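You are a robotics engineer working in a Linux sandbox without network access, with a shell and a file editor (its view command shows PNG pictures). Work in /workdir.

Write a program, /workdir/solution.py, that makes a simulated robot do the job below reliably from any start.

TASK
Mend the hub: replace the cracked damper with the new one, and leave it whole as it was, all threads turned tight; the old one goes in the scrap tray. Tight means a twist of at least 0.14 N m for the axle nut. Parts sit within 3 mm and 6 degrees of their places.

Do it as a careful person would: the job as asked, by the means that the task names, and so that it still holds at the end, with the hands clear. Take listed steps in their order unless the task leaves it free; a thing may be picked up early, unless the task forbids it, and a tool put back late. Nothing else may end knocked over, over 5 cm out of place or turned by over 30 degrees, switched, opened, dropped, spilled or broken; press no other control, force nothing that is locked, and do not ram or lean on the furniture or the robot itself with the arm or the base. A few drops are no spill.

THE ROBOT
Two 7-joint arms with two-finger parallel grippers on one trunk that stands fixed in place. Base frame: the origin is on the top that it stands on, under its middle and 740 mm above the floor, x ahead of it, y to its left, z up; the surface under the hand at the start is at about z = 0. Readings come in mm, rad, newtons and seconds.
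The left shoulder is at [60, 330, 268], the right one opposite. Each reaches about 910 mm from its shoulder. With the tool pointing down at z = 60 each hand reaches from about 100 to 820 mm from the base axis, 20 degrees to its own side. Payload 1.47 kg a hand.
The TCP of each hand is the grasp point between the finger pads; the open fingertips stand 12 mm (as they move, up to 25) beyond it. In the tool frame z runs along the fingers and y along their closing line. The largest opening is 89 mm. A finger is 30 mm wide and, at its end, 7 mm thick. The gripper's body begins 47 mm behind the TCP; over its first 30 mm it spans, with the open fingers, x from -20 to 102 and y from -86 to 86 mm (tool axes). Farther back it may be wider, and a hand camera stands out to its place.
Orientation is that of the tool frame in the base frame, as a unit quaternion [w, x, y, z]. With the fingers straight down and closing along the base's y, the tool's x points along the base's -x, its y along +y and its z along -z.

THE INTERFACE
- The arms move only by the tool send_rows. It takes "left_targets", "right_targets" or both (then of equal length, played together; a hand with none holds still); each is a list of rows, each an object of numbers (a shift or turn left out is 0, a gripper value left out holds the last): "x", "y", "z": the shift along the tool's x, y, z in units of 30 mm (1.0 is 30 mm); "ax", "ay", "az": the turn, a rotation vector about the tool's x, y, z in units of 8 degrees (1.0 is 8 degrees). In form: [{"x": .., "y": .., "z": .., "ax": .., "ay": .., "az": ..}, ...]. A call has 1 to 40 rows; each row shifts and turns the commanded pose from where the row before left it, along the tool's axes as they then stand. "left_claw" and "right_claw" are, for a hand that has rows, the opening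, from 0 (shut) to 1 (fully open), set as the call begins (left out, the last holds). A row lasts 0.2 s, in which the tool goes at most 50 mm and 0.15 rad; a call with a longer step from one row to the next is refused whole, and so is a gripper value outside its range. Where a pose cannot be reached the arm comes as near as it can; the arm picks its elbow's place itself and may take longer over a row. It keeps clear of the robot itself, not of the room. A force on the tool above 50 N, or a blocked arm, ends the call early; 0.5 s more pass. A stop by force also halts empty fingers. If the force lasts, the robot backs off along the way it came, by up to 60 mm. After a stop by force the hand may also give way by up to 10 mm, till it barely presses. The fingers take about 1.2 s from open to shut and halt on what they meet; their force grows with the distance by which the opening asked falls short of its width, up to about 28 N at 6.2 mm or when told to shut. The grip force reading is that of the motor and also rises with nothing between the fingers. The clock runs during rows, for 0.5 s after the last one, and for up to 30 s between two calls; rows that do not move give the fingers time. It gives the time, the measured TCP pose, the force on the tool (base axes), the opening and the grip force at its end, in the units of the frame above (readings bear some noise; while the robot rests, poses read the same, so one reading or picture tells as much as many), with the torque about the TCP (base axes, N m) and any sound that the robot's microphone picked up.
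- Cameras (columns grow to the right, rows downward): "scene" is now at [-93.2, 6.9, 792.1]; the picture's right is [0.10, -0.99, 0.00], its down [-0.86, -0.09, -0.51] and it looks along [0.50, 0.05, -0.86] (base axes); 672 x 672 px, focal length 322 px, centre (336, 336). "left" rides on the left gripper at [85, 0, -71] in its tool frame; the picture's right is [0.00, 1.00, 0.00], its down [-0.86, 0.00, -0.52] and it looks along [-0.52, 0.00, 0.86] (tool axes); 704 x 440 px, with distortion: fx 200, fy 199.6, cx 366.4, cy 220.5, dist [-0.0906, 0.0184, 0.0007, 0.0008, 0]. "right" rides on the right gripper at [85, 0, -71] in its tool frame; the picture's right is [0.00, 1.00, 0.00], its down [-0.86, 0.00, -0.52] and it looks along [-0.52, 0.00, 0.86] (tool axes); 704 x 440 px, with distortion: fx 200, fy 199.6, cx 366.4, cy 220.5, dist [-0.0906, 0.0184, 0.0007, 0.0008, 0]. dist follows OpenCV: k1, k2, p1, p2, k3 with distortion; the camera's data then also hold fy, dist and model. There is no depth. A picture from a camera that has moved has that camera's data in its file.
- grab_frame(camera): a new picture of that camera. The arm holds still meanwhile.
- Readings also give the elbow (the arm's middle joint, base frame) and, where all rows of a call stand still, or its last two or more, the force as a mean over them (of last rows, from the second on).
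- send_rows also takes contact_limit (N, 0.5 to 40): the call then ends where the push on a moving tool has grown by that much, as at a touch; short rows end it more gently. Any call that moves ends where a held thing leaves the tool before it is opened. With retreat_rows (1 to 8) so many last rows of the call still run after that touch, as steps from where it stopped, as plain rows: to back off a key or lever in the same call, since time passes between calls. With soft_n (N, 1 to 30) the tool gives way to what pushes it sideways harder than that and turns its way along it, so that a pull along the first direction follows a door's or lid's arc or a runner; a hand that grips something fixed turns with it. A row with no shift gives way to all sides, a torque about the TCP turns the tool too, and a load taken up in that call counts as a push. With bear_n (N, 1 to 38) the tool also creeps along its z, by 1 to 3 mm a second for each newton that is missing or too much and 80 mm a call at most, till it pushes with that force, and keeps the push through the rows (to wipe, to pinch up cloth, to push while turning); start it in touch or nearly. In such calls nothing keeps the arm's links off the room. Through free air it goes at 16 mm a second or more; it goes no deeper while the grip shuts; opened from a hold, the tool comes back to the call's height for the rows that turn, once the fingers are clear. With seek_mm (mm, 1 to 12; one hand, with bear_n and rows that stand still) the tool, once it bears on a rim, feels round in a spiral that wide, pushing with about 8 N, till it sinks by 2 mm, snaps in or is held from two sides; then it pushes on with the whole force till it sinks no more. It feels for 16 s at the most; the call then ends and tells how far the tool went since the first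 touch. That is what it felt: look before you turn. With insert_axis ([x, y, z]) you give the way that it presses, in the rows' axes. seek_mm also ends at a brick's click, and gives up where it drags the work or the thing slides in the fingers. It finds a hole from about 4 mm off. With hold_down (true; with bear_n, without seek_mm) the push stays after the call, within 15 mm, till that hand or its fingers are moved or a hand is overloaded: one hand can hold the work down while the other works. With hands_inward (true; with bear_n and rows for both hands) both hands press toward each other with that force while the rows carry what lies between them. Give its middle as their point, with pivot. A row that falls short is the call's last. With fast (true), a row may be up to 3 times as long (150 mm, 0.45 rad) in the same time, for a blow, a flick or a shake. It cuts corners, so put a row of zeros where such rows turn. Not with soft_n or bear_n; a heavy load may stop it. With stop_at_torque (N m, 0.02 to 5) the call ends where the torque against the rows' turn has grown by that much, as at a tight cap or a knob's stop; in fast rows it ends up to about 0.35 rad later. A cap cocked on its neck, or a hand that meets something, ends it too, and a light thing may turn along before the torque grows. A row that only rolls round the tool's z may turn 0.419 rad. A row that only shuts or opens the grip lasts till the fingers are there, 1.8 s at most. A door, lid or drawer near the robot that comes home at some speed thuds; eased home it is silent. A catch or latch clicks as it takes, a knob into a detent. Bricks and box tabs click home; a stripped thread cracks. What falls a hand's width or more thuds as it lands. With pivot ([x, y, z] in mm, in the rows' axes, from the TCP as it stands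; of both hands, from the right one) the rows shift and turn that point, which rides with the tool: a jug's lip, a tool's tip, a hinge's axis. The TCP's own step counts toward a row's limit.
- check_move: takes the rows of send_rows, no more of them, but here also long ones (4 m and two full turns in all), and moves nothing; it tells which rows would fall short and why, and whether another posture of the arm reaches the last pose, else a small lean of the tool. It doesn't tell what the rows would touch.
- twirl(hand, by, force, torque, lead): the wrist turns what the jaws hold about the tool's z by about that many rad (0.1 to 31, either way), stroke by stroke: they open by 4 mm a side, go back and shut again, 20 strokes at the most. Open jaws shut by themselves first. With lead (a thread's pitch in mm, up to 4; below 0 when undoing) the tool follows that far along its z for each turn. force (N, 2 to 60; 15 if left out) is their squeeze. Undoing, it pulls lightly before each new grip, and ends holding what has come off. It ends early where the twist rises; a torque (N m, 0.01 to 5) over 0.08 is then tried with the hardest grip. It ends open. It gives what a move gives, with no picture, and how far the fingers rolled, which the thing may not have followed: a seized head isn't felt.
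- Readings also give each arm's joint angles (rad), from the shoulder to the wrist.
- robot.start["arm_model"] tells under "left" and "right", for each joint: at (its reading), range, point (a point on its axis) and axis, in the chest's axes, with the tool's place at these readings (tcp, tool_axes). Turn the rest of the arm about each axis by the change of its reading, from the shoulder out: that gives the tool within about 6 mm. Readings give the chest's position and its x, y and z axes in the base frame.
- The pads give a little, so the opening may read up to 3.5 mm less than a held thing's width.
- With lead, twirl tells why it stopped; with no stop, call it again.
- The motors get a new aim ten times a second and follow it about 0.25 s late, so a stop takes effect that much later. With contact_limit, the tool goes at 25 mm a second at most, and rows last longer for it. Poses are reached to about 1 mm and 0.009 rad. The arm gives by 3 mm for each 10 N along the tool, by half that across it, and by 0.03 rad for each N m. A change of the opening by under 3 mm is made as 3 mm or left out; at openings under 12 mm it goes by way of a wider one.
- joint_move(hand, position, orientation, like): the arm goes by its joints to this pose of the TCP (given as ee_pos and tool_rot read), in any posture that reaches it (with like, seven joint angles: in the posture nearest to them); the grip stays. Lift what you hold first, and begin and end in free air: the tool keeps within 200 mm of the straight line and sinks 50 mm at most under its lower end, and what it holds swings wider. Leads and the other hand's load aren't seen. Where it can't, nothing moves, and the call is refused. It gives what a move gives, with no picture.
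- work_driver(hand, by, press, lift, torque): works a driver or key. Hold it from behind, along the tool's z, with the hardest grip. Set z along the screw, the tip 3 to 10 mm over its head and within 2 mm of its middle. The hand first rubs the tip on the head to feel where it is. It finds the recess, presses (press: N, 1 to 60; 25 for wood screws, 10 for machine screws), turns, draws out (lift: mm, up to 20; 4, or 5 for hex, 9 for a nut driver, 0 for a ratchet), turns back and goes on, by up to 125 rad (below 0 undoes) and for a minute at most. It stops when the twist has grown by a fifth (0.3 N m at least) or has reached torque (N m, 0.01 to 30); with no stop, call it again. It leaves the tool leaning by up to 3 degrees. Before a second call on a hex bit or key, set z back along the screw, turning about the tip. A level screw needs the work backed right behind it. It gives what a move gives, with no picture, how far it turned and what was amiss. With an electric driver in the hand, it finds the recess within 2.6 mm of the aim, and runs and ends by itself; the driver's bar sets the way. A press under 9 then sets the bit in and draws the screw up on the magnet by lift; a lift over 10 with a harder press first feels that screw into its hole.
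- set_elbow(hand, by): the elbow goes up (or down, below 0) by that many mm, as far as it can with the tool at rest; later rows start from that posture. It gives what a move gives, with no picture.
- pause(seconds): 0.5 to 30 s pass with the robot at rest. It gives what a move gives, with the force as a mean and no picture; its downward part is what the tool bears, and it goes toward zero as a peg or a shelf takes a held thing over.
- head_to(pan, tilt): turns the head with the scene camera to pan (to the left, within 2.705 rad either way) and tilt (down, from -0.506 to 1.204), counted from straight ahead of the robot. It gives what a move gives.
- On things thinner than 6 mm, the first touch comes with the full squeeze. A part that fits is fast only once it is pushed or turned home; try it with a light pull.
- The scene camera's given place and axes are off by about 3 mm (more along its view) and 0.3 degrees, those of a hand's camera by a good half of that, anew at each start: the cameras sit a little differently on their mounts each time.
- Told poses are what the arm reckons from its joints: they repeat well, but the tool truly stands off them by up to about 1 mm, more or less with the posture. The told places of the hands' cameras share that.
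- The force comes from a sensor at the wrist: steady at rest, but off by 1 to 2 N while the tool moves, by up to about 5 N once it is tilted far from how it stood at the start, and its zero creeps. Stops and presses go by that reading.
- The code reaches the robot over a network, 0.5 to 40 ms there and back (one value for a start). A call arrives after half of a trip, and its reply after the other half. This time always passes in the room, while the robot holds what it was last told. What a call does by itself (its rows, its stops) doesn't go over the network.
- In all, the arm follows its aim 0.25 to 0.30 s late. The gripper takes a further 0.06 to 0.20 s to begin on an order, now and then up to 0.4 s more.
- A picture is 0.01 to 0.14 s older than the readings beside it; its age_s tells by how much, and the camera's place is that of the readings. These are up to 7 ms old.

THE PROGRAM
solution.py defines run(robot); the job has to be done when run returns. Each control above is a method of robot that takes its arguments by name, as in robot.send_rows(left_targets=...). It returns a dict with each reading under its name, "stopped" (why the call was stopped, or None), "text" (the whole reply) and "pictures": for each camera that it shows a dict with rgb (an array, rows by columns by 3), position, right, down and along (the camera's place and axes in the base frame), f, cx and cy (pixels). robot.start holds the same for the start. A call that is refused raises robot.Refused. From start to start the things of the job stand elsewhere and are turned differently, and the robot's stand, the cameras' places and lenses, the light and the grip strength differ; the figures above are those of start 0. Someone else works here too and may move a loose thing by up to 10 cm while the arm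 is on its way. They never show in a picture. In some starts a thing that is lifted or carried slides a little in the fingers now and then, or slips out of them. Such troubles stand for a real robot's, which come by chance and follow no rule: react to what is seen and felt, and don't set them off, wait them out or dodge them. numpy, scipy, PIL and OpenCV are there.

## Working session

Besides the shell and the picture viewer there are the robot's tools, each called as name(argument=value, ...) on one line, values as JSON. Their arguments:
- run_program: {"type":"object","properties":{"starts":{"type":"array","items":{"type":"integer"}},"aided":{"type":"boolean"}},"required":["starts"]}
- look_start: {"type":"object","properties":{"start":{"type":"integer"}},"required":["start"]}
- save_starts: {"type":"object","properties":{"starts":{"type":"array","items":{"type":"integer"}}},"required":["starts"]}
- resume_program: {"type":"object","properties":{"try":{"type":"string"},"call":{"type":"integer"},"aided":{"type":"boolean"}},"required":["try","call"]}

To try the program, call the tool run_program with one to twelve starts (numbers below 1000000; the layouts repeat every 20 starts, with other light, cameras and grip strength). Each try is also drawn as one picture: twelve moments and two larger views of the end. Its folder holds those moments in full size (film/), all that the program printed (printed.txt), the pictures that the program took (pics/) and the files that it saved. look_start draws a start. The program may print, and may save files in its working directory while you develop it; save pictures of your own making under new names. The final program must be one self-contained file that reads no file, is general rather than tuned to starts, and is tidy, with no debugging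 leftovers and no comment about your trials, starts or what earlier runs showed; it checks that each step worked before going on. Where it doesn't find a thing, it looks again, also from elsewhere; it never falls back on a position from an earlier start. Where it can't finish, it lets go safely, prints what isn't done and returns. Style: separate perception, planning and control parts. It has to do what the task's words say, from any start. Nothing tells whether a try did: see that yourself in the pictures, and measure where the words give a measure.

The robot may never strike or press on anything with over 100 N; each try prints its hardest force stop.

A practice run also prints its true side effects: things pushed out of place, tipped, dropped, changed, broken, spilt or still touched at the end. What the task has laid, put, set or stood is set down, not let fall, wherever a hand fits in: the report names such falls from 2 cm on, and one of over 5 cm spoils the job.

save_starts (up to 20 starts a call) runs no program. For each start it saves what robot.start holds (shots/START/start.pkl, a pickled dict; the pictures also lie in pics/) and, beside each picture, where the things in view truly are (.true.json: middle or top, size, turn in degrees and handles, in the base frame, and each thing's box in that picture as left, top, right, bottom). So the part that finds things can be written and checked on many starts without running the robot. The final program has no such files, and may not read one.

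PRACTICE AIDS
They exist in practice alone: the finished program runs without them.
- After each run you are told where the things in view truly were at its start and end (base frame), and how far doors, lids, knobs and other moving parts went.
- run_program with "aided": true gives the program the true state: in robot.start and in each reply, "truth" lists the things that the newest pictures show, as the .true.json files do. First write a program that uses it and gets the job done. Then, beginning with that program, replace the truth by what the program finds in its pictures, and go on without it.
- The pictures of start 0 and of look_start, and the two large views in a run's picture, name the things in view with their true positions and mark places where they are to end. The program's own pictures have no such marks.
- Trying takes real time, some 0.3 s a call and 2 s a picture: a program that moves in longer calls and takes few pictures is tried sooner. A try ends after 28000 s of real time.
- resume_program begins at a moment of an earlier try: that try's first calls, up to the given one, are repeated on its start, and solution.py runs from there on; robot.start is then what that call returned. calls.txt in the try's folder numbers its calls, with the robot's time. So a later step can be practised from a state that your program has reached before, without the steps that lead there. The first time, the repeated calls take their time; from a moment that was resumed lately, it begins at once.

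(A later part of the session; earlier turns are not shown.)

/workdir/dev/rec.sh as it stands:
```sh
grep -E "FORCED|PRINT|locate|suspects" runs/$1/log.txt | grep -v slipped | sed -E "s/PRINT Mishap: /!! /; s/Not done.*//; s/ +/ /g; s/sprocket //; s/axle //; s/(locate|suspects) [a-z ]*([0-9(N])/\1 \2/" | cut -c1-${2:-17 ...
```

run_program(starts=[58,59,60,61,62,63,64,65,66,67,68,69], aided=false)

```text
start 58: the program ran to its end; ended at 720 s after 208 calls; force stops 0; side effects: none; picture: runs/037_start58/film.png
truly, at the start (base frame, mm): damper middle [315.0, 28.0, 24.0], turned -56.0 degrees; sprocket carrier middle [284.0, -155.0, 119.0], turned -90.0 degrees; axle collar middle [284.0, -155.0, 156.0], turned -90.0 degrees; axle washer middle [284.0, -155.0, 166.0], turned -90.0 degrees; axle nut middle [284.0, -155.0, 174.0], turned -90.0 degrees; scrap tray top [372.0, 175.0, 16.0], turned -90.0 degrees; wheel hub middle [284.0, -155.0, 98.0], turned -90.0 degrees; hub board middle [352.0, -155.0, 10.0], turned -90.0 degrees; scrap tray middle [372.0, 175.0, 26.0], turned -90.0 degrees
truly, at the end (base frame, mm): damper middle [313.0, -127.0, 100.0], turned 45.0 degrees; damper middle [255.0, -127.0, 100.0], turned 136.0 degrees; sprocket carrier middle [285.0, -156.0, 119.0], turned -89.0 degrees; axle collar middle [284.0, -156.0, 156.0], turned -81.0 degrees; axle washer middle [284.0, -155.0, 166.0], turned -90.0 degrees; axle nut middle [284.0, -155.0, 174.0], turned 39.0 degrees; cracked damper middle [376.0, 175.0, 28.0], turned -90.0 degrees; scrap tray top [372.0, 175.0, 16.0], turned -90.0 degrees; blue work t-shirt middle [318.0, 393.0, 43.0], its own corners (two of the hem, then the upper outer ends) [[434.0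, 359.0, 2.0], [364.0, 501.0, 2.0], [314.0, 471.0, 9.0], [343.0, 351.0, 1.0]], the middle of its top edge [251.0, 497.0, 5.0], 12% lying open; red bullet plug middle [152.0, 616.0, 6.0], turned -180.0 degrees; hub leaflet middle [636.0, -461.0, 133.0], turned -91.0 degrees; wheel hub middle [284.0, -155.0, 98.0], turned -90.0 degrees; scrap tray middle [372.0, 175.0, 26.0], turned -90.0 degrees; hub board middle [352.0, -155.0, 10.0], turned -90.0 degrees

start 59: the program ran to its end; ended at 697 s after 206 calls; force stops 0; side effects: none; picture: runs/037_start59/film.png
truly, at the start (base frame, mm): damper middle [371.0, 31.0, 24.0], turned 135.0 degrees; sprocket carrier middle [284.0, -105.0, 119.0], turned -90.0 degrees; axle collar middle [284.0, -105.0, 156.0], turned -90.0 degrees; axle washer middle [284.0, -105.0, 166.0], turned -90.0 degrees; axle nut middle [284.0, -105.0, 174.0], turned -90.0 degrees; scrap tray top [372.0, 225.0, 16.0], turned -90.0 degrees; wheel hub middle [284.0, -105.0, 98.0], turned -90.0 degrees; hub board middle [352.0, -105.0, 10.0], turned -90.0 degrees; scrap tray middle [372.0, 225.0, 26.0], turned -90.0 degrees
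truly, at the end (base frame, mm): damper middle [312.0, -133.0, 100.0], turned -45.0 degrees; damper middle [312.0, -77.0, 100.0], turned 45.0 degrees; damper middle [256.0, -77.0, 100.0], turned 135.0 degrees; sprocket carrier middle [284.0, -106.0, 119.0], turned -89.0 degrees; axle collar middle [284.0, -104.0, 156.0], turned -131.0 degrees; axle washer middle [285.0, -105.0, 166.0], turned -89.0 degrees; axle nut middle [284.0, -105.0, 174.0], turned 34.0 degrees; cracked damper middle [374.0, 225.0, 28.0], turned -90.0 degrees; scrap tray top [372.0, 225.0, 16.0], turned -90.0 degrees; blue work t-shirt middle [318.0, 443.0, 43.0], its own corners (two of the hem, then the upper outer ends) [[435.0, 409.0, 2.0], [365.0, 550.0, 2.0], [314.0, 521.0, 9.0], [343.0, 401.0, 1.0]], the middle of its top edge [251.0, 547.0, 5.0], 12% lying open; scrap tray middle [372.0, 225.0, 26.0], turned -90.0 degrees; hub leaflet middle [626.0, -457.0, 133.0], turned -94.0 degrees

start 60: the program ran to its end; ended at 828 s after 250 calls; force stops 0; side effects: none; picture: runs/037_start60/film.png
truly, at the start (base frame, mm): damper middle [343.0, 78.0, 24.0], turned -132.0 degrees; sprocket carrier middle [284.0, -105.0, 119.0], turned -90.0 degrees; axle collar middle [284.0, -105.0, 156.0], turned -90.0 degrees; axle washer middle [284.0, -105.0, 166.0], turned -90.0 degrees; axle nut middle [284.0, -105.0, 174.0], turned -90.0 degrees; scrap tray top [372.0, 225.0, 16.0], turned -90.0 degrees; wheel hub middle [284.0, -105.0, 98.0], turned -90.0 degrees; scrap tray middle [372.0, 225.0, 26.0], turned -90.0 degrees; hub board middle [352.0, -105.0, 10.0], turned -90.0 degrees
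truly, at the end (base frame, mm): damper middle [312.0, -133.0, 100.0], turned -45.0 degrees; damper middle [313.0, -76.0, 100.0], turned 46.0 degrees; damper middle [255.0, -76.0, 100.0], turned 134.0 degrees; sprocket carrier middle [284.0, -104.0, 119.0], turned -89.0 degrees; axle collar middle [284.0, -105.0, 156.0], turned -93.0 degrees; axle washer middle [284.0, -105.0, 166.0], turned -90.0 degrees; axle nut middle [284.0, -105.0, 174.0], turned 9.0 degrees; cracked damper middle [375.0, 224.0, 28.0], turned -91.0 degrees; scrap tray top [372.0, 225.0, 16.0], turned -90.0 degrees; blue work t-shirt middle [318.0, 443.0, 43.0], its own corners (two of the hem, then the upper outer ends) [[434.0, 409.0, 2.0], [364.0, 551.0, 2.0], [314.0, 521.0, 9.0], [343.0, 401.0, 1.0]], the middle of its top edge [251.0, 547.0, 5.0], 12% lying open; scrap tray middle [372.0, 225.0, 26.0], turned -90.0 degrees; hub leaflet middle [642.0, -336.0, 133.0], turned -91.0 degrees
Mishap: the sprocket carrier slipped out of the fingers.
Mishap: the fingers did not close well on the axle nut.

start 61: the program ran to its end; ended at 2622 s after 478 calls; force stops 3, the hardest at 50 N; side effects: none; picture: runs/037_start61/film.png
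truly, at the start (base frame, mm): damper middle [152.0, -55.0, 24.0], turned -8.0 degrees; sprocket carrier middle [234.0, -205.0, 119.0], turned -90.0 degrees; axle collar middle [234.0, -205.0, 156.0], turned -90.0 degrees; axle washer middle [234.0, -205.0, 166.0], turned -90.0 degrees; axle nut middle [234.0, -205.0, 174.0], turned -90.0 degrees; scrap tray top [322.0, 125.0, 16.0], turned -90.0 degrees; hub leaflet middle [585.0, -516.0, 133.0], turned -89.0 degrees; wheel hub middle [234.0, -205.0, 98.0], turned -90.0 degrees; scrap tray middle [322.0, 125.0, 26.0], turned -90.0 degrees; hub board middle [302.0, -205.0, 10.0], turned -90.0 degrees
truly, at the end (base frame, mm): damper middle [152.0, -55.0, 24.0], turned -8.0 degrees; damper middle [262.0, -233.0, 100.0], turned -45.0 degrees; damper middle [262.0, -177.0, 100.0], turned 45.0 degrees; damper middle [206.0, -177.0, 100.0], turned 135.0 degrees; sprocket carrier middle [287.0, -394.0, 40.0], turned -90.0 degrees; axle collar middle [393.0, -189.0, 21.0], turned -52.0 degrees; axle washer middle [282.0, -535.0, 20.0], turned -120.0 degrees; axle nut middle [396.0, -249.0, 19.0], turned 60.0 degrees; cracked damper middle [206.0, -233.0, 100.0], turned -135.0 degrees; scrap tray top [322.0, 125.0, 16.0], turned -90.0 degrees; blue work t-shirt middle [268.0, 343.0, 43.0], its own corners (two of the hem, then the upper outer ends) [[385.0, 309.0, 2.0], [314.0, 451.0, 2.0], [264.0, 421.0, 9.0], [293.0, 301.0, 1.0]], the middle of its top edge [201.0, 447.0, 5.0], 12% lying open; hub leaflet middle [585.0, -516.0, 133.0], turned -89.0 degrees; wheel hub middle [234.0, -205.0, 98.0], turned -90.0 degrees; red bullet plug middle [102.0, 566.0, 6.0], turned -180.0 degrees; hub board middle [302.0, -205.0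, 10.0], turned -90.0 degrees
Mishap: the sprocket carrier slipped out of the fingers.
Mishap: there is no room to take the cracked damper.
Mishap: there is no room to take the cracked damper.
Mishap: there is no room to take the cracked damper.
Mishap: the right hand did not get to its goal: stopped in row 10 (right hand): the force on the tool passed its limit at 50 N (the readings are from after the stop); the commanded pose is now the measured one.
Mishap: the fingers met something on the way down to the cracked damper.
Mishap: the right hand did not get to its goal: stopped in row 11 (right hand): the force on the tool passed its limit at 50 N (the readings are from after the stop); the commanded pose is now the measured one.
Mishap: the right hand did not get to its goal: stopped in row 10 (right hand): the force on the tool passed its limit at 50 N (the readings are from after the stop); the commanded pose is now the measured one.
Mishap: there is no room to take the cracked damper.
Mishap: the right hand did not get to its goal: it fell short.
Mishap: the right hand did not get to its goal: it fell short.
Stopped: too many mishaps. Not done: put the cracked damper in the tray; fit the new damper; refit the sprocket carrier; refit the collar; refit the washer; refit and tighten the axle nut; check that the cracked damper is still in the tray; take the hands away.

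start 62: the program ran to its end; ended at 769 s after 228 calls; force stops 0; side effects: none; picture: runs/037_start62/film.png
truly, at the start (base frame, mm): damper middle [241.0, -15.0, 24.0], turned -30.0 degrees; damper middle [312.0, -177.0, 100.0], turned 45.0 degrees; damper middle [256.0, -177.0, 100.0], turned 135.0 degrees; sprocket carrier middle [284.0, -205.0, 119.0], turned -90.0 degrees; axle collar middle [284.0, -205.0, 156.0], turned -90.0 degrees; axle washer middle [284.0, -205.0, 166.0], turned -90.0 degrees; axle nut middle [284.0, -205.0, 174.0], turned -90.0 degrees; cracked damper middle [256.0, -233.0, 100.0], turned -135.0 degrees; scrap tray top [372.0, 125.0, 16.0], turned -90.0 degrees; scrap tray middle [372.0, 125.0, 26.0], turned -90.0 degrees; wheel hub middle [284.0, -205.0, 98.0], turned -90.0 degrees; hub board middle [352.0, -205.0, 10.0], turned -90.0 degrees; hub leaflet middle [631.0, -403.0, 133.0], turned -93.0 degrees
truly, at the end (base frame, mm): damper middle [241.0, -15.0, 24.0], turned -30.0 degrees; damper middle [312.0, -177.0, 100.0], turned 45.0 degrees; damper middle [256.0, -177.0, 100.0], turned 135.0 degrees; sprocket carrier middle [284.0, -205.0, 119.0], turned -90.0 degrees; axle collar middle [284.0, -205.0, 156.0], turned -79.0 degrees; axle washer middle [332.0, -535.0, 20.0], turned -120.0 degrees; axle nut middle [445.0, -249.0, 19.0], turned 60.0 degrees; cracked damper middle [256.0, -234.0, 100.0], turned -135.0 degrees; scrap tray top [372.0, 125.0, 16.0], turned -90.0 degrees; blue work t-shirt middle [336.0, 350.0, 42.0], its own corners (two of the hem, then the upper outer ends) [[435.0, 308.0, 2.0], [380.0, 464.0, 4.0], [333.0, 426.0, 3.0], [343.0, 301.0, 1.0]], the middle of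 its top edge [250.0, 449.0, 5.0], 12% lying open; red bullet plug middle [152.0, 566.0, 6.0], turned 180.0 degrees; wheel hub middle [284.0, -205.0, 98.0], turned -90.0 degrees; hub leaflet middle [638.0, -405.0, 133.0], turned -94.0 degrees; hub board middle [352.0, -205.0, 10.0], turned -90.0 degrees
Mishap: the collar slipped out of the fingers.
Stopped: the collar is not to be seen. Not done: take off the collar; take off the sprocket carrier; find the cracked damper; put the cracked damper in the tray; fit the new damper; refit the sprocket carrier; refit the collar; refit the washer; refit and tighten the axle nut; check that the cracked damper is still in the tray; take the hands away.

start 63: the program ran to its end; ended at 1933 s after 347 calls; force stops 2, the hardest at 61 N; side effects: none; picture: runs/037_start63/film.png
truly, at the start (base frame, mm): damper middle [267.0, -70.0, 24.0], turned -116.0 degrees; sprocket carrier middle [234.0, -205.0, 119.0], turned -90.0 degrees; axle collar middle [234.0, -205.0, 156.0], turned -90.0 degrees; axle washer middle [234.0, -205.0, 166.0], turned -90.0 degrees; axle nut middle [234.0, -205.0, 174.0], turned -90.0 degrees; scrap tray top [322.0, 125.0, 16.0], turned -90.0 degrees; hub leaflet middle [580.0, -457.0, 133.0], turned -88.0 degrees; scrap tray middle [322.0, 125.0, 26.0], turned -90.0 degrees; wheel hub middle [234.0, -205.0, 98.0], turned -90.0 degrees; hub board middle [302.0, -205.0, 10.0], turned -90.0 degrees
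truly, at the end (base frame, mm): damper middle [267.0, -70.0, 24.0], turned -116.0 degrees; damper middle [262.0, -234.0, 100.0], turned -45.0 degrees; damper middle [262.0, -177.0, 100.0], turned 45.0 degrees; damper middle [206.0, -177.0, 100.0], turned 135.0 degrees; sprocket carrier middle [287.0, -393.0, 40.0], turned -90.0 degrees; axle collar middle [393.0, -189.0, 21.0], turned -84.0 degrees; axle washer middle [282.0, -535.0, 20.0], turned -120.0 degrees; axle nut middle [395.0, -249.0, 19.0], turned 60.0 degrees; cracked damper middle [206.0, -234.0, 100.0], turned -135.0 degrees; scrap tray top [322.0, 125.0, 16.0], turned -90.0 degrees; blue work t-shirt middle [268.0, 343.0, 43.0], its own corners (two of the hem, then the upper outer ends) [[385.0, 309.0, 2.0], [315.0, 450.0, 2.0], [264.0, 421.0, 9.0], [293.0, 301.0, 1.0]], the middle of its top edge [201.0, 447.0, 5.0], 12% lying open; hub leaflet middle [580.0, -457.0, 133.0], turned -88.0 degrees; wheel hub middle [234.0, -205.0, 98.0], turned -90.0 degrees; red bullet plug middle [102.0, 566.0, 6.0], turned 180.0 degrees; hub board middle [302.0, -205.0, 10.0], turned -90.0 degrees
Mishap: there is no room to take the cracked damper.
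Mishap: there is no room to take the cracked damper.
Mishap: the right hand did not get to its goal: stopped in row 9 (right hand): the force on the tool passed its limit at 61 N (the readings are from after the stop); the commanded pose is now the measured one.
Mishap: the right hand did not get to its goal: it fell short.
Mishap: there is no room to take the cracked damper.
Mishap: the right hand did not get to its goal: it fell short.
Mishap: the right hand did not get to its goal: it fell short.
Mishap: the right hand did not get to its goal: it fell short.
Mishap: the right hand did not get to its goal: stopped in row 5 (right hand): the force on the tool passed its limit at 60 N (the readings are from after the stop); the commanded pose is now the measured one.
Mishap: the right hand did not get to its goal: it fell short.
Stopped: too many mishaps. Not done: put the cracked damper in the tray; fit the new damper; refit the sprocket carrier; refit the collar; refit the washer; refit and tighten the axle nut; check that the cracked damper is still in the tray; take the hands away.

start 64: the program ran to its end; ended at 2479 s after 451 calls; force stops 4, the hardest at 62 N; side effects: none; picture: runs/037_start64/film.png
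truly, at the start (base frame, mm): damper middle [169.0, -70.0, 24.0], turned 136.0 degrees; sprocket carrier middle [234.0, -205.0, 119.0], turned -90.0 degrees; axle collar middle [234.0, -205.0, 156.0], turned -90.0 degrees; axle washer middle [234.0, -205.0, 166.0], turned -90.0 degrees; axle nut middle [234.0, -205.0, 174.0], turned -90.0 degrees; scrap tray top [322.0, 125.0, 16.0], turned -90.0 degrees; scrap tray middle [322.0, 125.0, 26.0], turned -90.0 degrees; wheel hub middle [234.0, -205.0, 98.0], turned -90.0 degrees; hub board middle [302.0, -205.0, 10.0], turned -90.0 degrees
truly, at the end (base frame, mm): damper middle [169.0, -71.0, 24.0], turned 136.0 degrees; damper middle [262.0, -234.0, 100.0], turned -45.0 degrees; damper middle [262.0, -177.0, 100.0], turned 45.0 degrees; damper middle [206.0, -177.0, 100.0], turned 135.0 degrees; sprocket carrier middle [288.0, -394.0, 40.0], turned -90.0 degrees; axle collar middle [392.0, -188.0, 21.0], turned -89.0 degrees; axle washer middle [282.0, -534.0, 20.0], turned -120.0 degrees; axle nut middle [394.0, -248.0, 19.0], turned 60.0 degrees; cracked damper middle [206.0, -234.0, 100.0], turned -135.0 degrees; scrap tray top [322.0, 125.0, 16.0], turned -90.0 degrees; blue work t-shirt middle [268.0, 343.0, 43.0], its own corners (two of the hem, then the upper outer ends) [[385.0, 309.0, 2.0], [315.0, 450.0, 2.0], [264.0, 421.0, 9.0], [293.0, 301.0, 1.0]], the middle of its top edge [201.0, 447.0, 5.0], 12% lying open; hub leaflet middle [577.0, -513.0, 133.0], turned -91.0 degrees; wheel hub middle [234.0, -205.0, 98.0], turned -90.0 degrees; red bullet plug middle [102.0, 566.0, 6.0], turned 180.0 degrees; hub board middle [302.0, -205.0, 10.0], turned -90.0 degrees
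Mishap: the sprocket carrier slipped out of the fingers.
Mishap: there is no room to take the cracked damper.
Mishap: there is no room to take the cracked damper.
Mishap: the right hand did not get to its goal: stopped in row 9 (right hand): the force on the tool passed its limit at 50 N (the readings are from after the stop); the commanded pose is now the measured one.
Mishap: the right hand did not get to its goal: stopped in row 12 (right hand): the force on the tool passed its limit at 59 N (the readings are from after the stop); the commanded pose is now the measured one.
Mishap: the right hand did not get to its goal: it fell short.
Mishap: the right hand did not get to its goal: stopped in row 11 (right hand): the force on the tool passed its limit at 50 N (the readings are from after the stop); the commanded pose is now the measured one.
Mishap: there is no room to take the cracked damper.
Mishap: there is no room to take the cracked damper.
Mishap: the right hand did not get to its goal: stopped in row 16 (right hand): the force on the tool passed its limit at 62 N (the readings are from after the stop); the commanded pose is now the measured one.
Mishap: the right hand did not get to its goal: it fell short.
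Stopped: too many mishaps. Not done: put the cracked damper in the tray; fit the new damper; refit the sprocket carrier; refit the collar; refit the washer; refit and tighten the axle nut; check that the cracked damper is still in the tray; take the hands away.

start 65: the program ran to its end; ended at 696 s after 207 calls; force stops 0; side effects: none; picture: runs/037_start65/film.png
truly, at the start (base frame, mm): damper middle [267.0, -24.0, 24.0], turned -61.0 degrees; damper middle [256.0, -127.0, 100.0], turned 135.0 degrees; sprocket carrier middle [284.0, -155.0, 119.0], turned -90.0 degrees; axle collar middle [284.0, -155.0, 156.0], turned -90.0 degrees; axle washer middle [284.0, -155.0, 166.0], turned -90.0 degrees; axle nut middle [284.0, -155.0, 174.0], turned -90.0 degrees; scrap tray top [372.0, 175.0, 16.0], turned -90.0 degrees; wheel hub middle [284.0, -155.0, 98.0], turned -90.0 degrees; scrap tray middle [372.0, 175.0, 26.0], turned -90.0 degrees; hub board middle [352.0, -155.0, 10.0], turned -90.0 degrees
truly, at the end (base frame, mm): damper middle [312.0, -127.0, 100.0], turned 45.0 degrees; damper middle [255.0, -127.0, 100.0], turned 135.0 degrees; sprocket carrier middle [284.0, -156.0, 119.0], turned -89.0 degrees; axle collar middle [283.0, -155.0, 156.0], turned -78.0 degrees; axle washer middle [283.0, -154.0, 166.0], turned 11.0 degrees; axle nut middle [284.0, -155.0, 174.0], turned 38.0 degrees; cracked damper middle [376.0, 174.0, 28.0], turned -90.0 degrees; scrap tray top [372.0, 175.0, 16.0], turned -90.0 degrees; blue work t-shirt middle [318.0, 393.0, 43.0], its own corners (two of the hem, then the upper outer ends) [[434.0, 359.0, 2.0], [364.0, 501.0, 2.0], [314.0, 471.0, 9.0], [343.0, 351.0, 1.0]], the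 middle of its top edge [251.0, 497.0, 5.0], 12% lying open; red bullet plug middle [152.0, 616.0, 6.0], turned -180.0 degrees; hub leaflet middle [631.0, -504.0, 133.0], turned -90.0 degrees; wheel hub middle [284.0, -155.0, 98.0], turned -90.0 degrees; scrap tray middle [372.0, 175.0, 26.0], turned -90.0 degrees; hub board middle [352.0, -155.0, 10.0], turned -90.0 degrees

start 66: the program ran to its end; ended at 1143 s after 309 calls; force stops 0; side effects: none; picture: runs/037_start66/film.png
truly, at the start (base frame, mm): damper middle [205.0, 72.0, 24.0], turned 16.0 degrees; sprocket carrier middle [234.0, -105.0, 119.0], turned -90.0 degrees; axle collar middle [234.0, -105.0, 156.0], turned -90.0 degrees; axle washer middle [234.0, -105.0, 166.0], turned -90.0 degrees; axle nut middle [234.0, -105.0, 174.0], turned -90.0 degrees; scrap tray top [322.0, 225.0, 16.0], turned -90.0 degrees; wheel hub middle [234.0, -105.0, 98.0], turned -90.0 degrees; hub board middle [302.0, -105.0, 10.0], turned -90.0 degrees; scrap tray middle [322.0, 225.0, 26.0], turned -90.0 degrees; hub leaflet middle [581.0, -439.0, 133.0], turned -89.0 degrees
truly, at the end (base frame, mm): damper middle [263.0, -134.0, 100.0], turned -45.0 degrees; damper middle [262.0, -77.0, 100.0], turned 45.0 degrees; damper middle [205.0, -77.0, 100.0], turned 136.0 degrees; sprocket carrier middle [233.0, -106.0, 119.0], turned -89.0 degrees; axle collar middle [234.0, -105.0, 156.0], turned -96.0 degrees; axle washer middle [234.0, -105.0, 166.0], turned -89.0 degrees; axle nut middle [234.0, -105.0, 174.0], turned -23.0 degrees; cracked damper middle [322.0, 225.0, 28.0], turned -90.0 degrees; scrap tray top [322.0, 225.0, 16.0], turned -90.0 degrees; blue work t-shirt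 middle [268.0, 443.0, 43.0], its own corners (two of the hem, then the upper outer ends) [[384.0, 409.0, 2.0], [314.0, 551.0, 2.0], [264.0, 521.0, 9.0], [293.0, 401.0, 1.0]], the middle of its top edge [201.0, 547.0, 5.0], 12% lying open; hub leaflet middle [581.0, -439.0, 133.0], turned -89.0 degrees; scrap tray middle [322.0, 225.0, 26.0], turned -90.0 degrees; red bullet plug middle [102.0, 666.0, 6.0], turned -180.0 degrees
Mishap: the new damper slipped out of the fingers.
Mishap: the new damper cannot be put down as it is held.

start 67: the program ran to its end; ended at 692 s after 208 calls; force stops 0; side effects: none; picture: runs/037_start67/film.png
truly, at the start (base frame, mm): damper middle [266.0, 50.0, 24.0], turned 126.0 degrees; damper middle [206.0, -127.0, 100.0], turned 135.0 degrees; sprocket carrier middle [234.0, -155.0, 119.0], turned -90.0 degrees; axle collar middle [234.0, -155.0, 156.0], turned -90.0 degrees; axle washer middle [234.0, -155.0, 166.0], turned -90.0 degrees; axle nut middle [234.0, -155.0, 174.0], turned -90.0 degrees; scrap tray top [322.0, 175.0, 16.0], turned -90.0 degrees; scrap tray middle [322.0, 175.0, 26.0], turned -90.0 degrees; wheel hub middle [234.0, -155.0, 98.0], turned -90.0 degrees; hub board middle [302.0, -155.0, 10.0], turned -90.0 degrees; hub leaflet middle [570.0, -457.0, 133.0], turned -91.0 degrees
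truly, at the end (base frame, mm): damper middle [262.0, -183.0, 100.0], turned -45.0 degrees; damper middle [262.0, -127.0, 100.0], turned 45.0 degrees; damper middle [205.0, -127.0, 100.0], turned 136.0 degrees; sprocket carrier middle [233.0, -156.0, 119.0], turned -89.0 degrees; axle collar middle [234.0, -155.0, 156.0], turned -97.0 degrees; axle washer middle [234.0, -156.0, 166.0], turned -120.0 degrees; axle nut middle [234.0, -155.0, 174.0], turned -22.0 degrees; cracked damper middle [321.0, 174.0, 28.0], turned -90.0 degrees; scrap tray top [322.0, 175.0, 16.0], turned -90.0 degrees; blue work t-shirt middle [268.0, 393.0, 43.0], its own corners (two of the hem, then the upper outer ends) [[384.0, 359.0, 2.0], [314.0, 501.0, 2.0], [264.0, 471.0, 9.0], [293.0, 351.0, 1.0]], the middle of its top edge [201.0, 497.0, 5.0], 12% lying open; hub leaflet middle [570.0, -457.0, 133.0], turned -91.0 degrees; red bullet plug middle [102.0, 616.0, 6.0], turned -180.0 degrees; scrap tray middle [322.0, 175.0, 26.0], turned -90.0 degrees; wheel hub middle [234.0, -155.0, 98.0], turned -90.0 degrees; hub board middle [302.0, -155.0, 10.0], turned -90.0 degrees

start 68: the program ran to its end; ended at 709 s after 211 calls; force stops 0; side effects: none; picture: runs/037_start68/film.png
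truly, at the start (base frame, mm): damper middle [321.0, 88.0, 24.0], turned 70.0 degrees; sprocket carrier middle [234.0, -105.0, 119.0], turned -90.0 degrees; axle collar middle [234.0, -105.0, 156.0], turned -90.0 degrees; axle washer middle [234.0, -105.0, 166.0], turned -90.0 degrees; axle nut middle [234.0, -105.0, 174.0], turned -90.0 degrees; scrap tray top [322.0, 225.0, 16.0], turned -90.0 degrees; wheel hub middle [234.0, -105.0, 98.0], turned -90.0 degrees; scrap tray middle [322.0, 225.0, 26.0], turned -90.0 degrees; hub board middle [302.0, -105.0, 10.0], turned -90.0 degrees
truly, at the end (base frame, mm): damper middle [263.0, -133.0, 100.0], turned -45.0 degrees; damper middle [262.0, -77.0, 100.0], turned 45.0 degrees; damper middle [206.0, -77.0, 100.0], turned 135.0 degrees; sprocket carrier middle [235.0, -106.0, 119.0], turned -89.0 degrees; axle collar middle [234.0, -104.0, 156.0], turned -96.0 degrees; axle washer middle [234.0, -104.0, 166.0], turned -89.0 degrees; axle nut middle [234.0, -105.0, 174.0], turned -21.0 degrees; cracked damper middle [325.0, 228.0, 28.0], turned -90.0 degrees; scrap tray top [322.0, 225.0, 16.0], turned -90.0 degrees; blue work t-shirt middle [268.0, 443.0, 43.0], its own corners (two of the hem, then the upper outer ends) [[384.0, 409.0, 2.0], [314.0, 551.0, 2.0], [264.0, 521.0, 9.0], [293.0, 401.0, 1.0]], the middle of its top edge [201.0, 547.0, 5.0], 12% lying open; hub leaflet middle [578.0, -419.0, 133.0], turned -94.0 degrees; scrap tray middle [322.0, 225.0, 26.0], turned -90.0 degrees; red bullet plug middle [102.0, 666.0, 6.0], turned -180.0 degrees

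start 69: the program ran to its end; ended at 678 s after 205 calls; force stops 0; side effects: none; picture: runs/037_start69/film.png
truly, at the start (base frame, mm): damper middle [221.0, 16.0, 24.0], turned -79.0 degrees; sprocket carrier middle [234.0, -155.0, 119.0], turned -90.0 degrees; axle collar middle [234.0, -155.0, 156.0], turned -90.0 degrees; axle washer middle [234.0, -155.0, 166.0], turned -90.0 degrees; axle nut middle [234.0, -155.0, 174.0], turned -90.0 degrees; scrap tray top [322.0, 175.0, 16.0], turned -90.0 degrees; wheel hub middle [234.0, -155.0, 98.0], turned -90.0 degrees; hub leaflet middle [589.0, -402.0, 133.0], turned -89.0 degrees; hub board middle [302.0, -155.0, 10.0], turned -90.0 degrees; scrap tray middle [322.0, 175.0, 26.0], turned -90.0 degrees
truly, at the end (base frame, mm): damper middle [262.0, -184.0, 100.0], turned -45.0 degrees; damper middle [262.0, -127.0, 100.0], turned 45.0 degrees; damper middle [205.0, -127.0, 100.0], turned 136.0 degrees; sprocket carrier middle [234.0, -156.0, 119.0], turned -89.0 degrees; axle collar middle [235.0, -155.0, 156.0], turned -88.0 degrees; axle washer middle [234.0, -156.0, 166.0], turned -89.0 degrees; axle nut middle [234.0, -155.0, 174.0], turned -23.0 degrees; cracked damper middle [324.0, 174.0, 28.0], turned -90.0 degrees; scrap tray top [322.0, 175.0, 16.0], turned -90.0 degrees; blue work t-shirt middle [268.0, 393.0, 43.0], its own corners (two of the hem, then the upper outer ends) [[384.0, 359.0, 2.0], [314.0, 501.0, 2.0], [264.0, 471.0, 9.0], [293.0, 351.0, 1.0]], the middle of its top edge [201.0, 497.0, 5.0], 12% lying open; hub leaflet middle [589.0, -402.0, 133.0], turned -89.0 degrees; red bullet plug middle [102.0, 616.0, 6.0], turned -180.0 degrees; scrap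 tray middle [322.0, 175.0, 26.0], turned -90.0 degrees; wheel hub middle [234.0, -155.0, 98.0], turned -90.0 degrees; hub board middle [302.0, -155.0, 10.0], turned -90.0 degrees
```

```bash
cd /workdir; awk '/===== put the cracked/{c++} c>=1' runs/037_start63/log.txt | grep -v -E "^\[[0-9]+\] (look|saved|hub )" | sed -E 's/Tz \S+ //; s/ +/ /g' | cut -c1-210 | head -70
```

```text
[343] ===== put the cracked damper in the tray
[347] . send_ l 14 (310.7,460.9,330.2 h-0.2 t0.3) F [0.6, 0.2, 0.0] w 88.7 J 0.5 -0.9 -0.6 2.3 -0.5 1.6 0.1 ez 485 
[349] . send_ r 10 {'right_claw': 1.0} (232.6,-68.7,224.3 h60.0 t0.3) F [0.3, 0.0, 0.4] w 88.7 J 0.9 -0.5 0.1 2.5 0.0 1.1 -0.1 ez 546 
[349] find new damper near (253.8,-35.2,12.0 h0.0 t0.0) 220 -> (266.9,-70.5,12.0 h-115.4 t0.0) m 0.57 tint [-0.03 -0.05] 
[366] . send_ r 10 (309.2,-459.9,329.1 h0.0 t0.3) F [0.0, 0.3, 0.1] w 88.7 J 0.3 -0.8 -0.5 2.3 -0.4 1.6 -0.0 ez 500 
[368] . set_e l 0 {'by': 200} (311.1,459.9,329.8 h-0.2 t0.2) F [0.2, 0.0, 0.1] w 88.7 J 0.0 -0.7 -0.3 2.3 -0.2 1.5 -0.2 ez 520 STOP out of reach ['left : row 1']
[370] . send_ l 10 {'left_claw': 1.0} (283.0,108.4,225.6 h-60.1 t0.3) F [-0.1, 0.2, -0.1] w 88.7 J 0.6 -0.6 0.2 2.5 0.1 1.1 -0.4 ez 545 
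[370] find scrap tray near (303.9,74.7,12.0 h0.0 t0.0) 220 -> (322.5,124.9,11.9 h0.2 t0.0) m 0.79 tint [0.73 0.02] 
[370] plan (205.4,-233.9,88.0 h-134.9 t0.0) None
[370] plan (205.4,-233.9,88.0 h-134.9 t0.0) None
[370] PRINT Mishap: there is no room to take the cracked damper.
[392] . send_ l 6 {'left_claw': 1.0} (233.8,-121.6,225.6 h-90.0 t0.0) F [-0.1, 0.0, -0.1] w 88.7 J 0.7 0.1 0.5 2.0 -0.0 1.1 -0.3 ez 558 
[392] ===== put the cracked damper in the tray
[395] . send_ l 14 (310.0,460.3,329.7 h0.1 t0.2) F [0.0, 0.0, 0.2] w 88.7 J 0.0 -0.7 -0.3 2.3 -0.2 1.5 -0.2 ez 519 
[398] . send_ r 8 {'right_claw': 1.0} (230.6,-218.0,224.3 h30.1 t0.2) F [0.1, 0.0, 0.4] w 88.7 J 0.6 -1.0 -0.0 2.8 -0.0 1.4 0.1 ez 464 
[398] suspects cracked damper 7 ['(144.3,-320.5,49.9 h61.2 t58.9)'] 53s
[429] . set_e r 0 {'by': 200} (230.6,-218.3,224.2 h30.0 t0.2) F [0.1, 0.1, 0.3] w 88.7 J 0.6 -1.0 -0.0 2.8 -0.0 1.4 0.1 ez 465 STOP out of reach ['right : row 1']
[431] . send_ r 6 {'right_claw': 1.0} (304.4,-151.1,133.4 h30.0 t0.2) F [-0.1, 0.2, 0.6] w 88.7 J 0.7 -0.4 -0.0 2.8 -0.0 0.8 0.1 ez 556 
[435] . send_ r 20 {'right_claw': 1.0} (304.8,-151.3,133.1 h-89.9 t0.2) F [0.1, 0.2, 0.1] w 88.7 J 0.3 -0.5 0.4 2.8 0.2 0.8 2.0 ez 552 
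[443] . send_ r 34 {'right_claw': 1.0} (304.7,-151.5,133.1 h150.0 t0.0) F [0.0, 0.1, 0.1] w 88.7 J 1.1 -0.5 -0.4 2.7 -0.3 0.8 -1.8 ez 550 
[443] locate cracked damper lead [ 305. -152. 45.] None 21s
[469] . send_ r 19 {'right_claw': 1.0} (206.3,-232.5,300.6 h29.8 t0.3) F [0.0, 0.0, 0.0] w 88.7 J 0.4 -1.1 0.1 2.6 0.1 1.6 -0.0 ez 447 
[472] . send_ r 16 {'right_claw': 1.0} (206.8,-232.5,300.8 h150.0 t0.4) F [0.2, 0.2, 0.2] w 88.7 J 1.2 -1.2 -0.3 2.6 -0.3 1.7 -1.6 ez 426 
[474] . set_e r 0 {'by': 200} (206.7,-232.3,300.7 h149.9 t0.4) F [0.0, 0.0, 0.3] w 88.7 J 0.9 -1.1 -0.2 2.6 -0.1 1.7 -1.8 ez 443 STOP out of reach ['right : row 1']
[480] . send_ r 30 {'right_claw': 1.0} (206.6,-232.1,301.1 h-90.2 t0.3) F [0.0, 0.3, 0.0] w 88.7 J -0.6 -1.4 0.5 2.5 0.5 1.9 1.3 ez 367 
[480] locate cracked damper lead [ 206. -233. 101.] (205.3,-234.2,89.6 h-136.1 t0.0) mid [ 205.3 -234.2 101.6] up [-0. -0. 1.] tilt 0 m 0.61 22s
[480] plan (205.3,-234.2,89.6 h-136.1 t0.0) None
[480] plan (205.3,-234.2,89.6 h-136.1 t0.0) None
[480] PRINT Mishap: there is no room to take the cracked damper.
[506] . send_ r 12 (310.9,-460.3,330.0 h0.2 t0.4) F [0.0, 0.0, 0.1] w 88.7 J -0.2 -0.7 -0.2 2.3 -0.1 1.5 -0.4 ez 527 
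[509] . send_ l 14 {'left_claw': 1.0} (233.0,-122.1,225.4 h-90.1 t0.3) F [-0.1, -0.1, 0.1] w 88.7 J 0.7 0.1 0.5 2.0 -0.0 1.1 -0.3 ez 558 
[509] ===== put the cracked damper in the tray
[513] . send_ l 14 (309.6,461.4,329.3 h0.1 t0.6) F [0.5, -0.1, 0.3] w 88.7 J 0.0 -0.7 -0.3 2.3 -0.2 1.5 -0.2 ez 520 
[515] . send_ r 8 {'right_claw': 1.0} (231.3,-219.1,224.1 h29.9 t0.2) F [0.2, 0.0, 0.2] w 88.7 J 0.2 -1.1 0.3 2.8 0.3 1.4 -0.2 ez 453 
[515] suspects cracked damper 4 ['(316.5,-156.2,57.0 h-135.5 t87.4)'] 48s
[547] . send_ r 6 {'right_claw': 1.0} (304.5,-155.7,143.0 h29.9 t0.0) F [0.1, 0.3, 0.2] w 88.7 J 0.1 -0.5 0.5 2.7 0.3 0.9 -0.2 ez 544 
[551] . send_ r 20 {'right_claw': 1.0} (304.9,-155.5,143.1 h-90.0 t0.3) F [-0.1, 0.0, 0.0] w 88.7 J -0.3 -0.7 0.9 2.7 0.7 1.1 1.7 ez 506 
[559] . send_ r 34 {'right_claw': 1.0} (304.8,-155.8,143.1 h150.0 t0.3) F [-0.2, 0.5, 0.3] w 88.7 J 0.5 -0.5 0.1 2.8 0.1 0.9 -2.0 ez 552 
[559] locate cracked damper lead [ 304. -156. 56.] None 20s
[584] . send_ r 20 {'right_claw': 1.0} (304.9,-169.6,128.7 h29.9 t0.2) F [0.3, 0.5, -0.4] w 88.7 J 0.1 -0.5 0.5 2.8 0.3 0.9 -0.2 ez 544 
[589] . send_ r 20 {'right_claw': 1.0} (304.7,-169.6,128.8 h-90.2 t0.3) F [0.9, 0.5, 0.6] w 88.7 J -0.4 -0.8 1.0 2.7 0.7 1.0 1.6 ez 499 
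[597] . send_ r 37 {'right_claw': 1.0} (305.0,-168.9,168.9 h149.8 t0.1) F [0.1, 0.5, 0.2] w 88.7 J 0.5 -0.6 0.1 2.7 0.0 1.0 -2.1 ez 545 
[597] locate cracked damper lead [ 305. -170. 53.] None 20s
[622] . send_ r 20 (309.5,-460.0,329.9 h-0.2 t0.2) F [0.1, 0.8, 0.2] w 88.7 J -0.5 -0.7 0.0 2.3 0.0 1.5 -0.5 ez 530 
[626] . send_ l 18 {'left_claw': 1.0} (233.6,-316.0,222.9 h0.0 t0.3) F [-0.3, 0.0, -0.2] w 88.7 J 1.0 0.9 0.7 0.9 -0.5 1.5 1.5 ez 425 
[626] suspects cracked damper 6 ['(205.6,-234.1,89.8 h-136.7 t1.9)'] 48s
[661] . send_ l 18 (310.0,458.9,330.9 h0.0 t0.2) F [0.1, 0.2, -0.1] w 88.7 J -0.0 -0.7 -0.3 2.3 -0.2 1.5 -0.2 ez 521 
[663] . send_ r 6 {'right_claw': 1.0} (237.1,-252.7,216.1 h30.1 t0.2) F [0.1, 0.3, 0.1] w 88.7 J -0.0 -1.1 0.3 2.8 0.3 1.4 -0.5 ez 434 
[667] . send_ r 16 {'right_claw': 1.0} (237.6,-252.2,216.2 h-90.0 t0.1) F [0.1, 0.4, 0.2] w 88.7 J -0.4 -1.3 0.6 2.8 0.6 1.6 1.3 ez 385 
[674] . send_ r 30 {'right_claw': 1.0} (237.5,-252.6,216.0 h150.2 t0.3) F [0.1, 0.3, 0.3] w 88.7 J 0.8 -1.1 -0.3 2.8 -0.3 1.4 -1.9 ez 440 
[674] locate cracked damper lead [ 237. -253. 134.] None 20s
[695] . set_e r 0 {'by': 200} (237.8,-252.6,216.0 h150.0 t0.3) F [0.1, 0.5, 0.1] w 88.7 J 0.7 -1.1 -0.2 2.8 -0.2 1.4 -2.0 ez 446 STOP out of reach ['right : row 1']
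[698] . send_ r 12 {'right_claw': 1.0} (218.5,-68.0,224.0 h60.1 t0.1) F [0.2, 0.3, -0.3] w 88.7 J 0.4 -0.7 0.5 2.6 0.3 1.2 -0.3 ez 528 
[698] suspects cracked damper 3 ['(61.2,30.7,35.2 h102.5 t72.1)'] 44s
[730] . send_ r 6 {'right_claw': 1.0} (308.9,-139.0,119.3 h29.8 t0.1) F [0.0, 0.4, 0.5] w 88.7 J 0.2 -0.4 0.5 2.7 0.3 0.8 -0.1 ez 555 
[734] . send_ r 18 {'right_claw': 1.0} (309.0,-139.1,159.2 h150.1 t0.4) F [0.2, 0.3, 0.5] w 88.7 J 0.5 -0.5 0.1 2.7 0.1 0.9 -2.0 ez 554 
[741] . send_ r 30 {'right_claw': 1.0} (308.9,-139.5,158.8 h-90.2 t0.3) F [-0.4, 0.3, 0.4] w 88.7 J -0.3 -0.7 0.9 2.6 0.6 1.1 1.7 ez 513 
[741] locate cracked damper lead [ 309. -140. 48.] None 20s
[764] . send_ r 15 {'right_claw': 1.0} (433.1,-314.9,226.2 h0.0 t0.0) F [0.3, 0.0, 0.8] w 88.7 J -0.2 -0.3 0.2 2.4 0.1 1.1 -0.0 ez 562 
[764] suspects cracked damper 11 ['(599.9,-372.9,34.9 h-102.6 t81.4)'] 49s
[797] . send_ r 9 {'right_claw': 1.0} (595.5,-362.4,308.5 h0.5 t2.6) F [-0.9, 0.2, -1.2] w 88.7 J -0.2 0.2 0.2 1.6 -0.0 1.3 -0.0 ez 549 STOP stopped in row 9 (right hand): the force on the tool passed its limit
[797] PRINT Mishap: the right hand did not get to its goal: stopped in row 9 (right hand): the force on the tool passed its limit at 61 N (the readings are from after the stop); the commanded pose is now the me
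[799] . send_ r 8 (309.1,-458.8,337.4 h0.1 t0.9) F [0.1, 0.2, 0.6] w 88.7 J -0.4 -0.7 -0.1 2.3 -0.0 1.5 -0.4 ez 531 
[799] PRINT Mishap: the right hand did not get to its goal: it fell short.
[802] . send_ l 14 {'left_claw': 1.0} (233.3,-122.8,223.7 h-90.2 t0.5) F [-0.1, 0.1, -0.2] w 88.7 J 0.7 0.1 0.6 2.0 -0.0 1.1 -0.3 ez 557 
[802] ===== put the cracked damper in the tray
[806] . send_ l 14 (309.5,460.2,329.8 h0.2 t0.3) F [-0.2, 0.3, -0.1] w 88.7 J -0.0 -0.7 -0.3 2.3 -0.2 1.5 -0.2 ez 521 
[808] . send_ r 8 {'right_claw': 1.0} (231.9,-218.2,223.6 h29.9 t0.3) F [0.0, 0.0, 0.3] w 88.7 J 0.0 -1.1 0.4 2.8 0.3 1.4 -0.3 ez 442 
[808] suspects cracked damper 5 ['(294.3,-127.9,48.6 h-3.3 t81.3)'] 46s
[840] . send_ r 6 {'right_claw': 1.0} (294.8,-139.1,142.4 h29.9 t0.1) F [0.1, 0.3, 0.3] w 88.7 J -0.0 -0.6 0.7 2.7 0.5 0.9 -0.2 ez 532 
```

```bash
cd /workdir; grep -E -B4 "collar slipped" runs/037_start62/log.txt | sed -E 's/Tz \S+ //; s/ +/ /g' | cut -c1-200; sh dev/rec.sh 037_start62 200 | head -20
```

```text
[301] . send_ r 8 {'contact_limit': 6} (285.1,-206.0,176.4 h30.2 t0.3) F [-0.1, -0.2, -0.2] w 39.3 J 0.6 -0.7 -0.1 2.8 -0.1 1.1 0.0 ez 521 
[302] . send_ r 1 {'right_claw': 0.0} (284.6,-205.7,176.4 h30.2 t0.2) F [-1.7, 1.4, 0.1] w 20.5 J 0.6 -0.7 -0.1 2.8 -0.1 1.1 0.0 ez 521 
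[304] . send_ r 7 (284.8,-206.2,226.1 h30.2 t0.1) F [0.2, -0.3, -0.2] w 0.0 J 0.6 -0.8 -0.1 2.7 -0.1 1.2 0.0 ez 513 STOP stopped in row 7 (right hand): the held thing left the tool; the commanded pose
[305] . send_ r 1 {'right_claw': 0.42696629213483145} (284.8,-206.2,225.9 h30.2 t0.1) F [0.1, -0.2, -0.2] w 38.0 J 0.6 -0.8 -0.1 2.7 -0.1 1.2 0.0 ez 513 
[305] PRINT Mishap: the collar slipped out of the fingers.
[311] suspects 4 ['(237.3,-34.5,23.0 h58.5 t89.6)'] 5s
[331] locate collar lead [233. -42. 23.] None 2s
[349] locate collar lead [ 363. -175. 46.] None 2s
[366] locate collar lead [ 508. -169. 24.] None 2s
[371] suspects 8 ['(343.2,-149.6,45.4 h-177.8 t89.3)'] 5s
[389] locate collar lead [ 352. -149. 45.] None 2s
[404] locate collar lead [ 436. -252. 22.] (447.5,-246.4,9.0 h-0.1 t13.6) mid [ 446.3 -248.1 17.8] up [0.14 0.19 0.97] tilt 14 m 0.62 2s
[414] suspects 13 ['(669.4,-453.9,22.7 h19.4 t87.5)'] 5s
[437] locate collar lead [ 631. -187. 24.] None 2s
[443] suspects 13 ['(560.5,-425.1,22.8 h-16.4 t85.8)'] 5s
[451] suspects 7 ['(375.7,-137.6,22.4 h-174.6 t58.1)'] 5s
[470] locate collar lead [ 368. -138. 27.] None 2s
[490] locate collar lead [259. 2. 24.] None 2s
[513] locate collar lead [ 376. -175. 27.] None 2s
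[521] suspects 10 ['(351.7,-284.2,45.4 h175.6 t89.5)'] 5s
[536] locate collar lead [ 361. -285. 45.] None 2s
[556] locate collar lead [ 438. -254. 24.] None 3s
[576] locate collar lead [ 264. -281. 45.] None 2s
[581] suspects 2 ['(151.6,-331.0,22.7 h151.3 t87.5)'] 5s
[589] suspects 9 ['(558.9,-416.7,23.0 h168.0 t85.0)'] 4s
```

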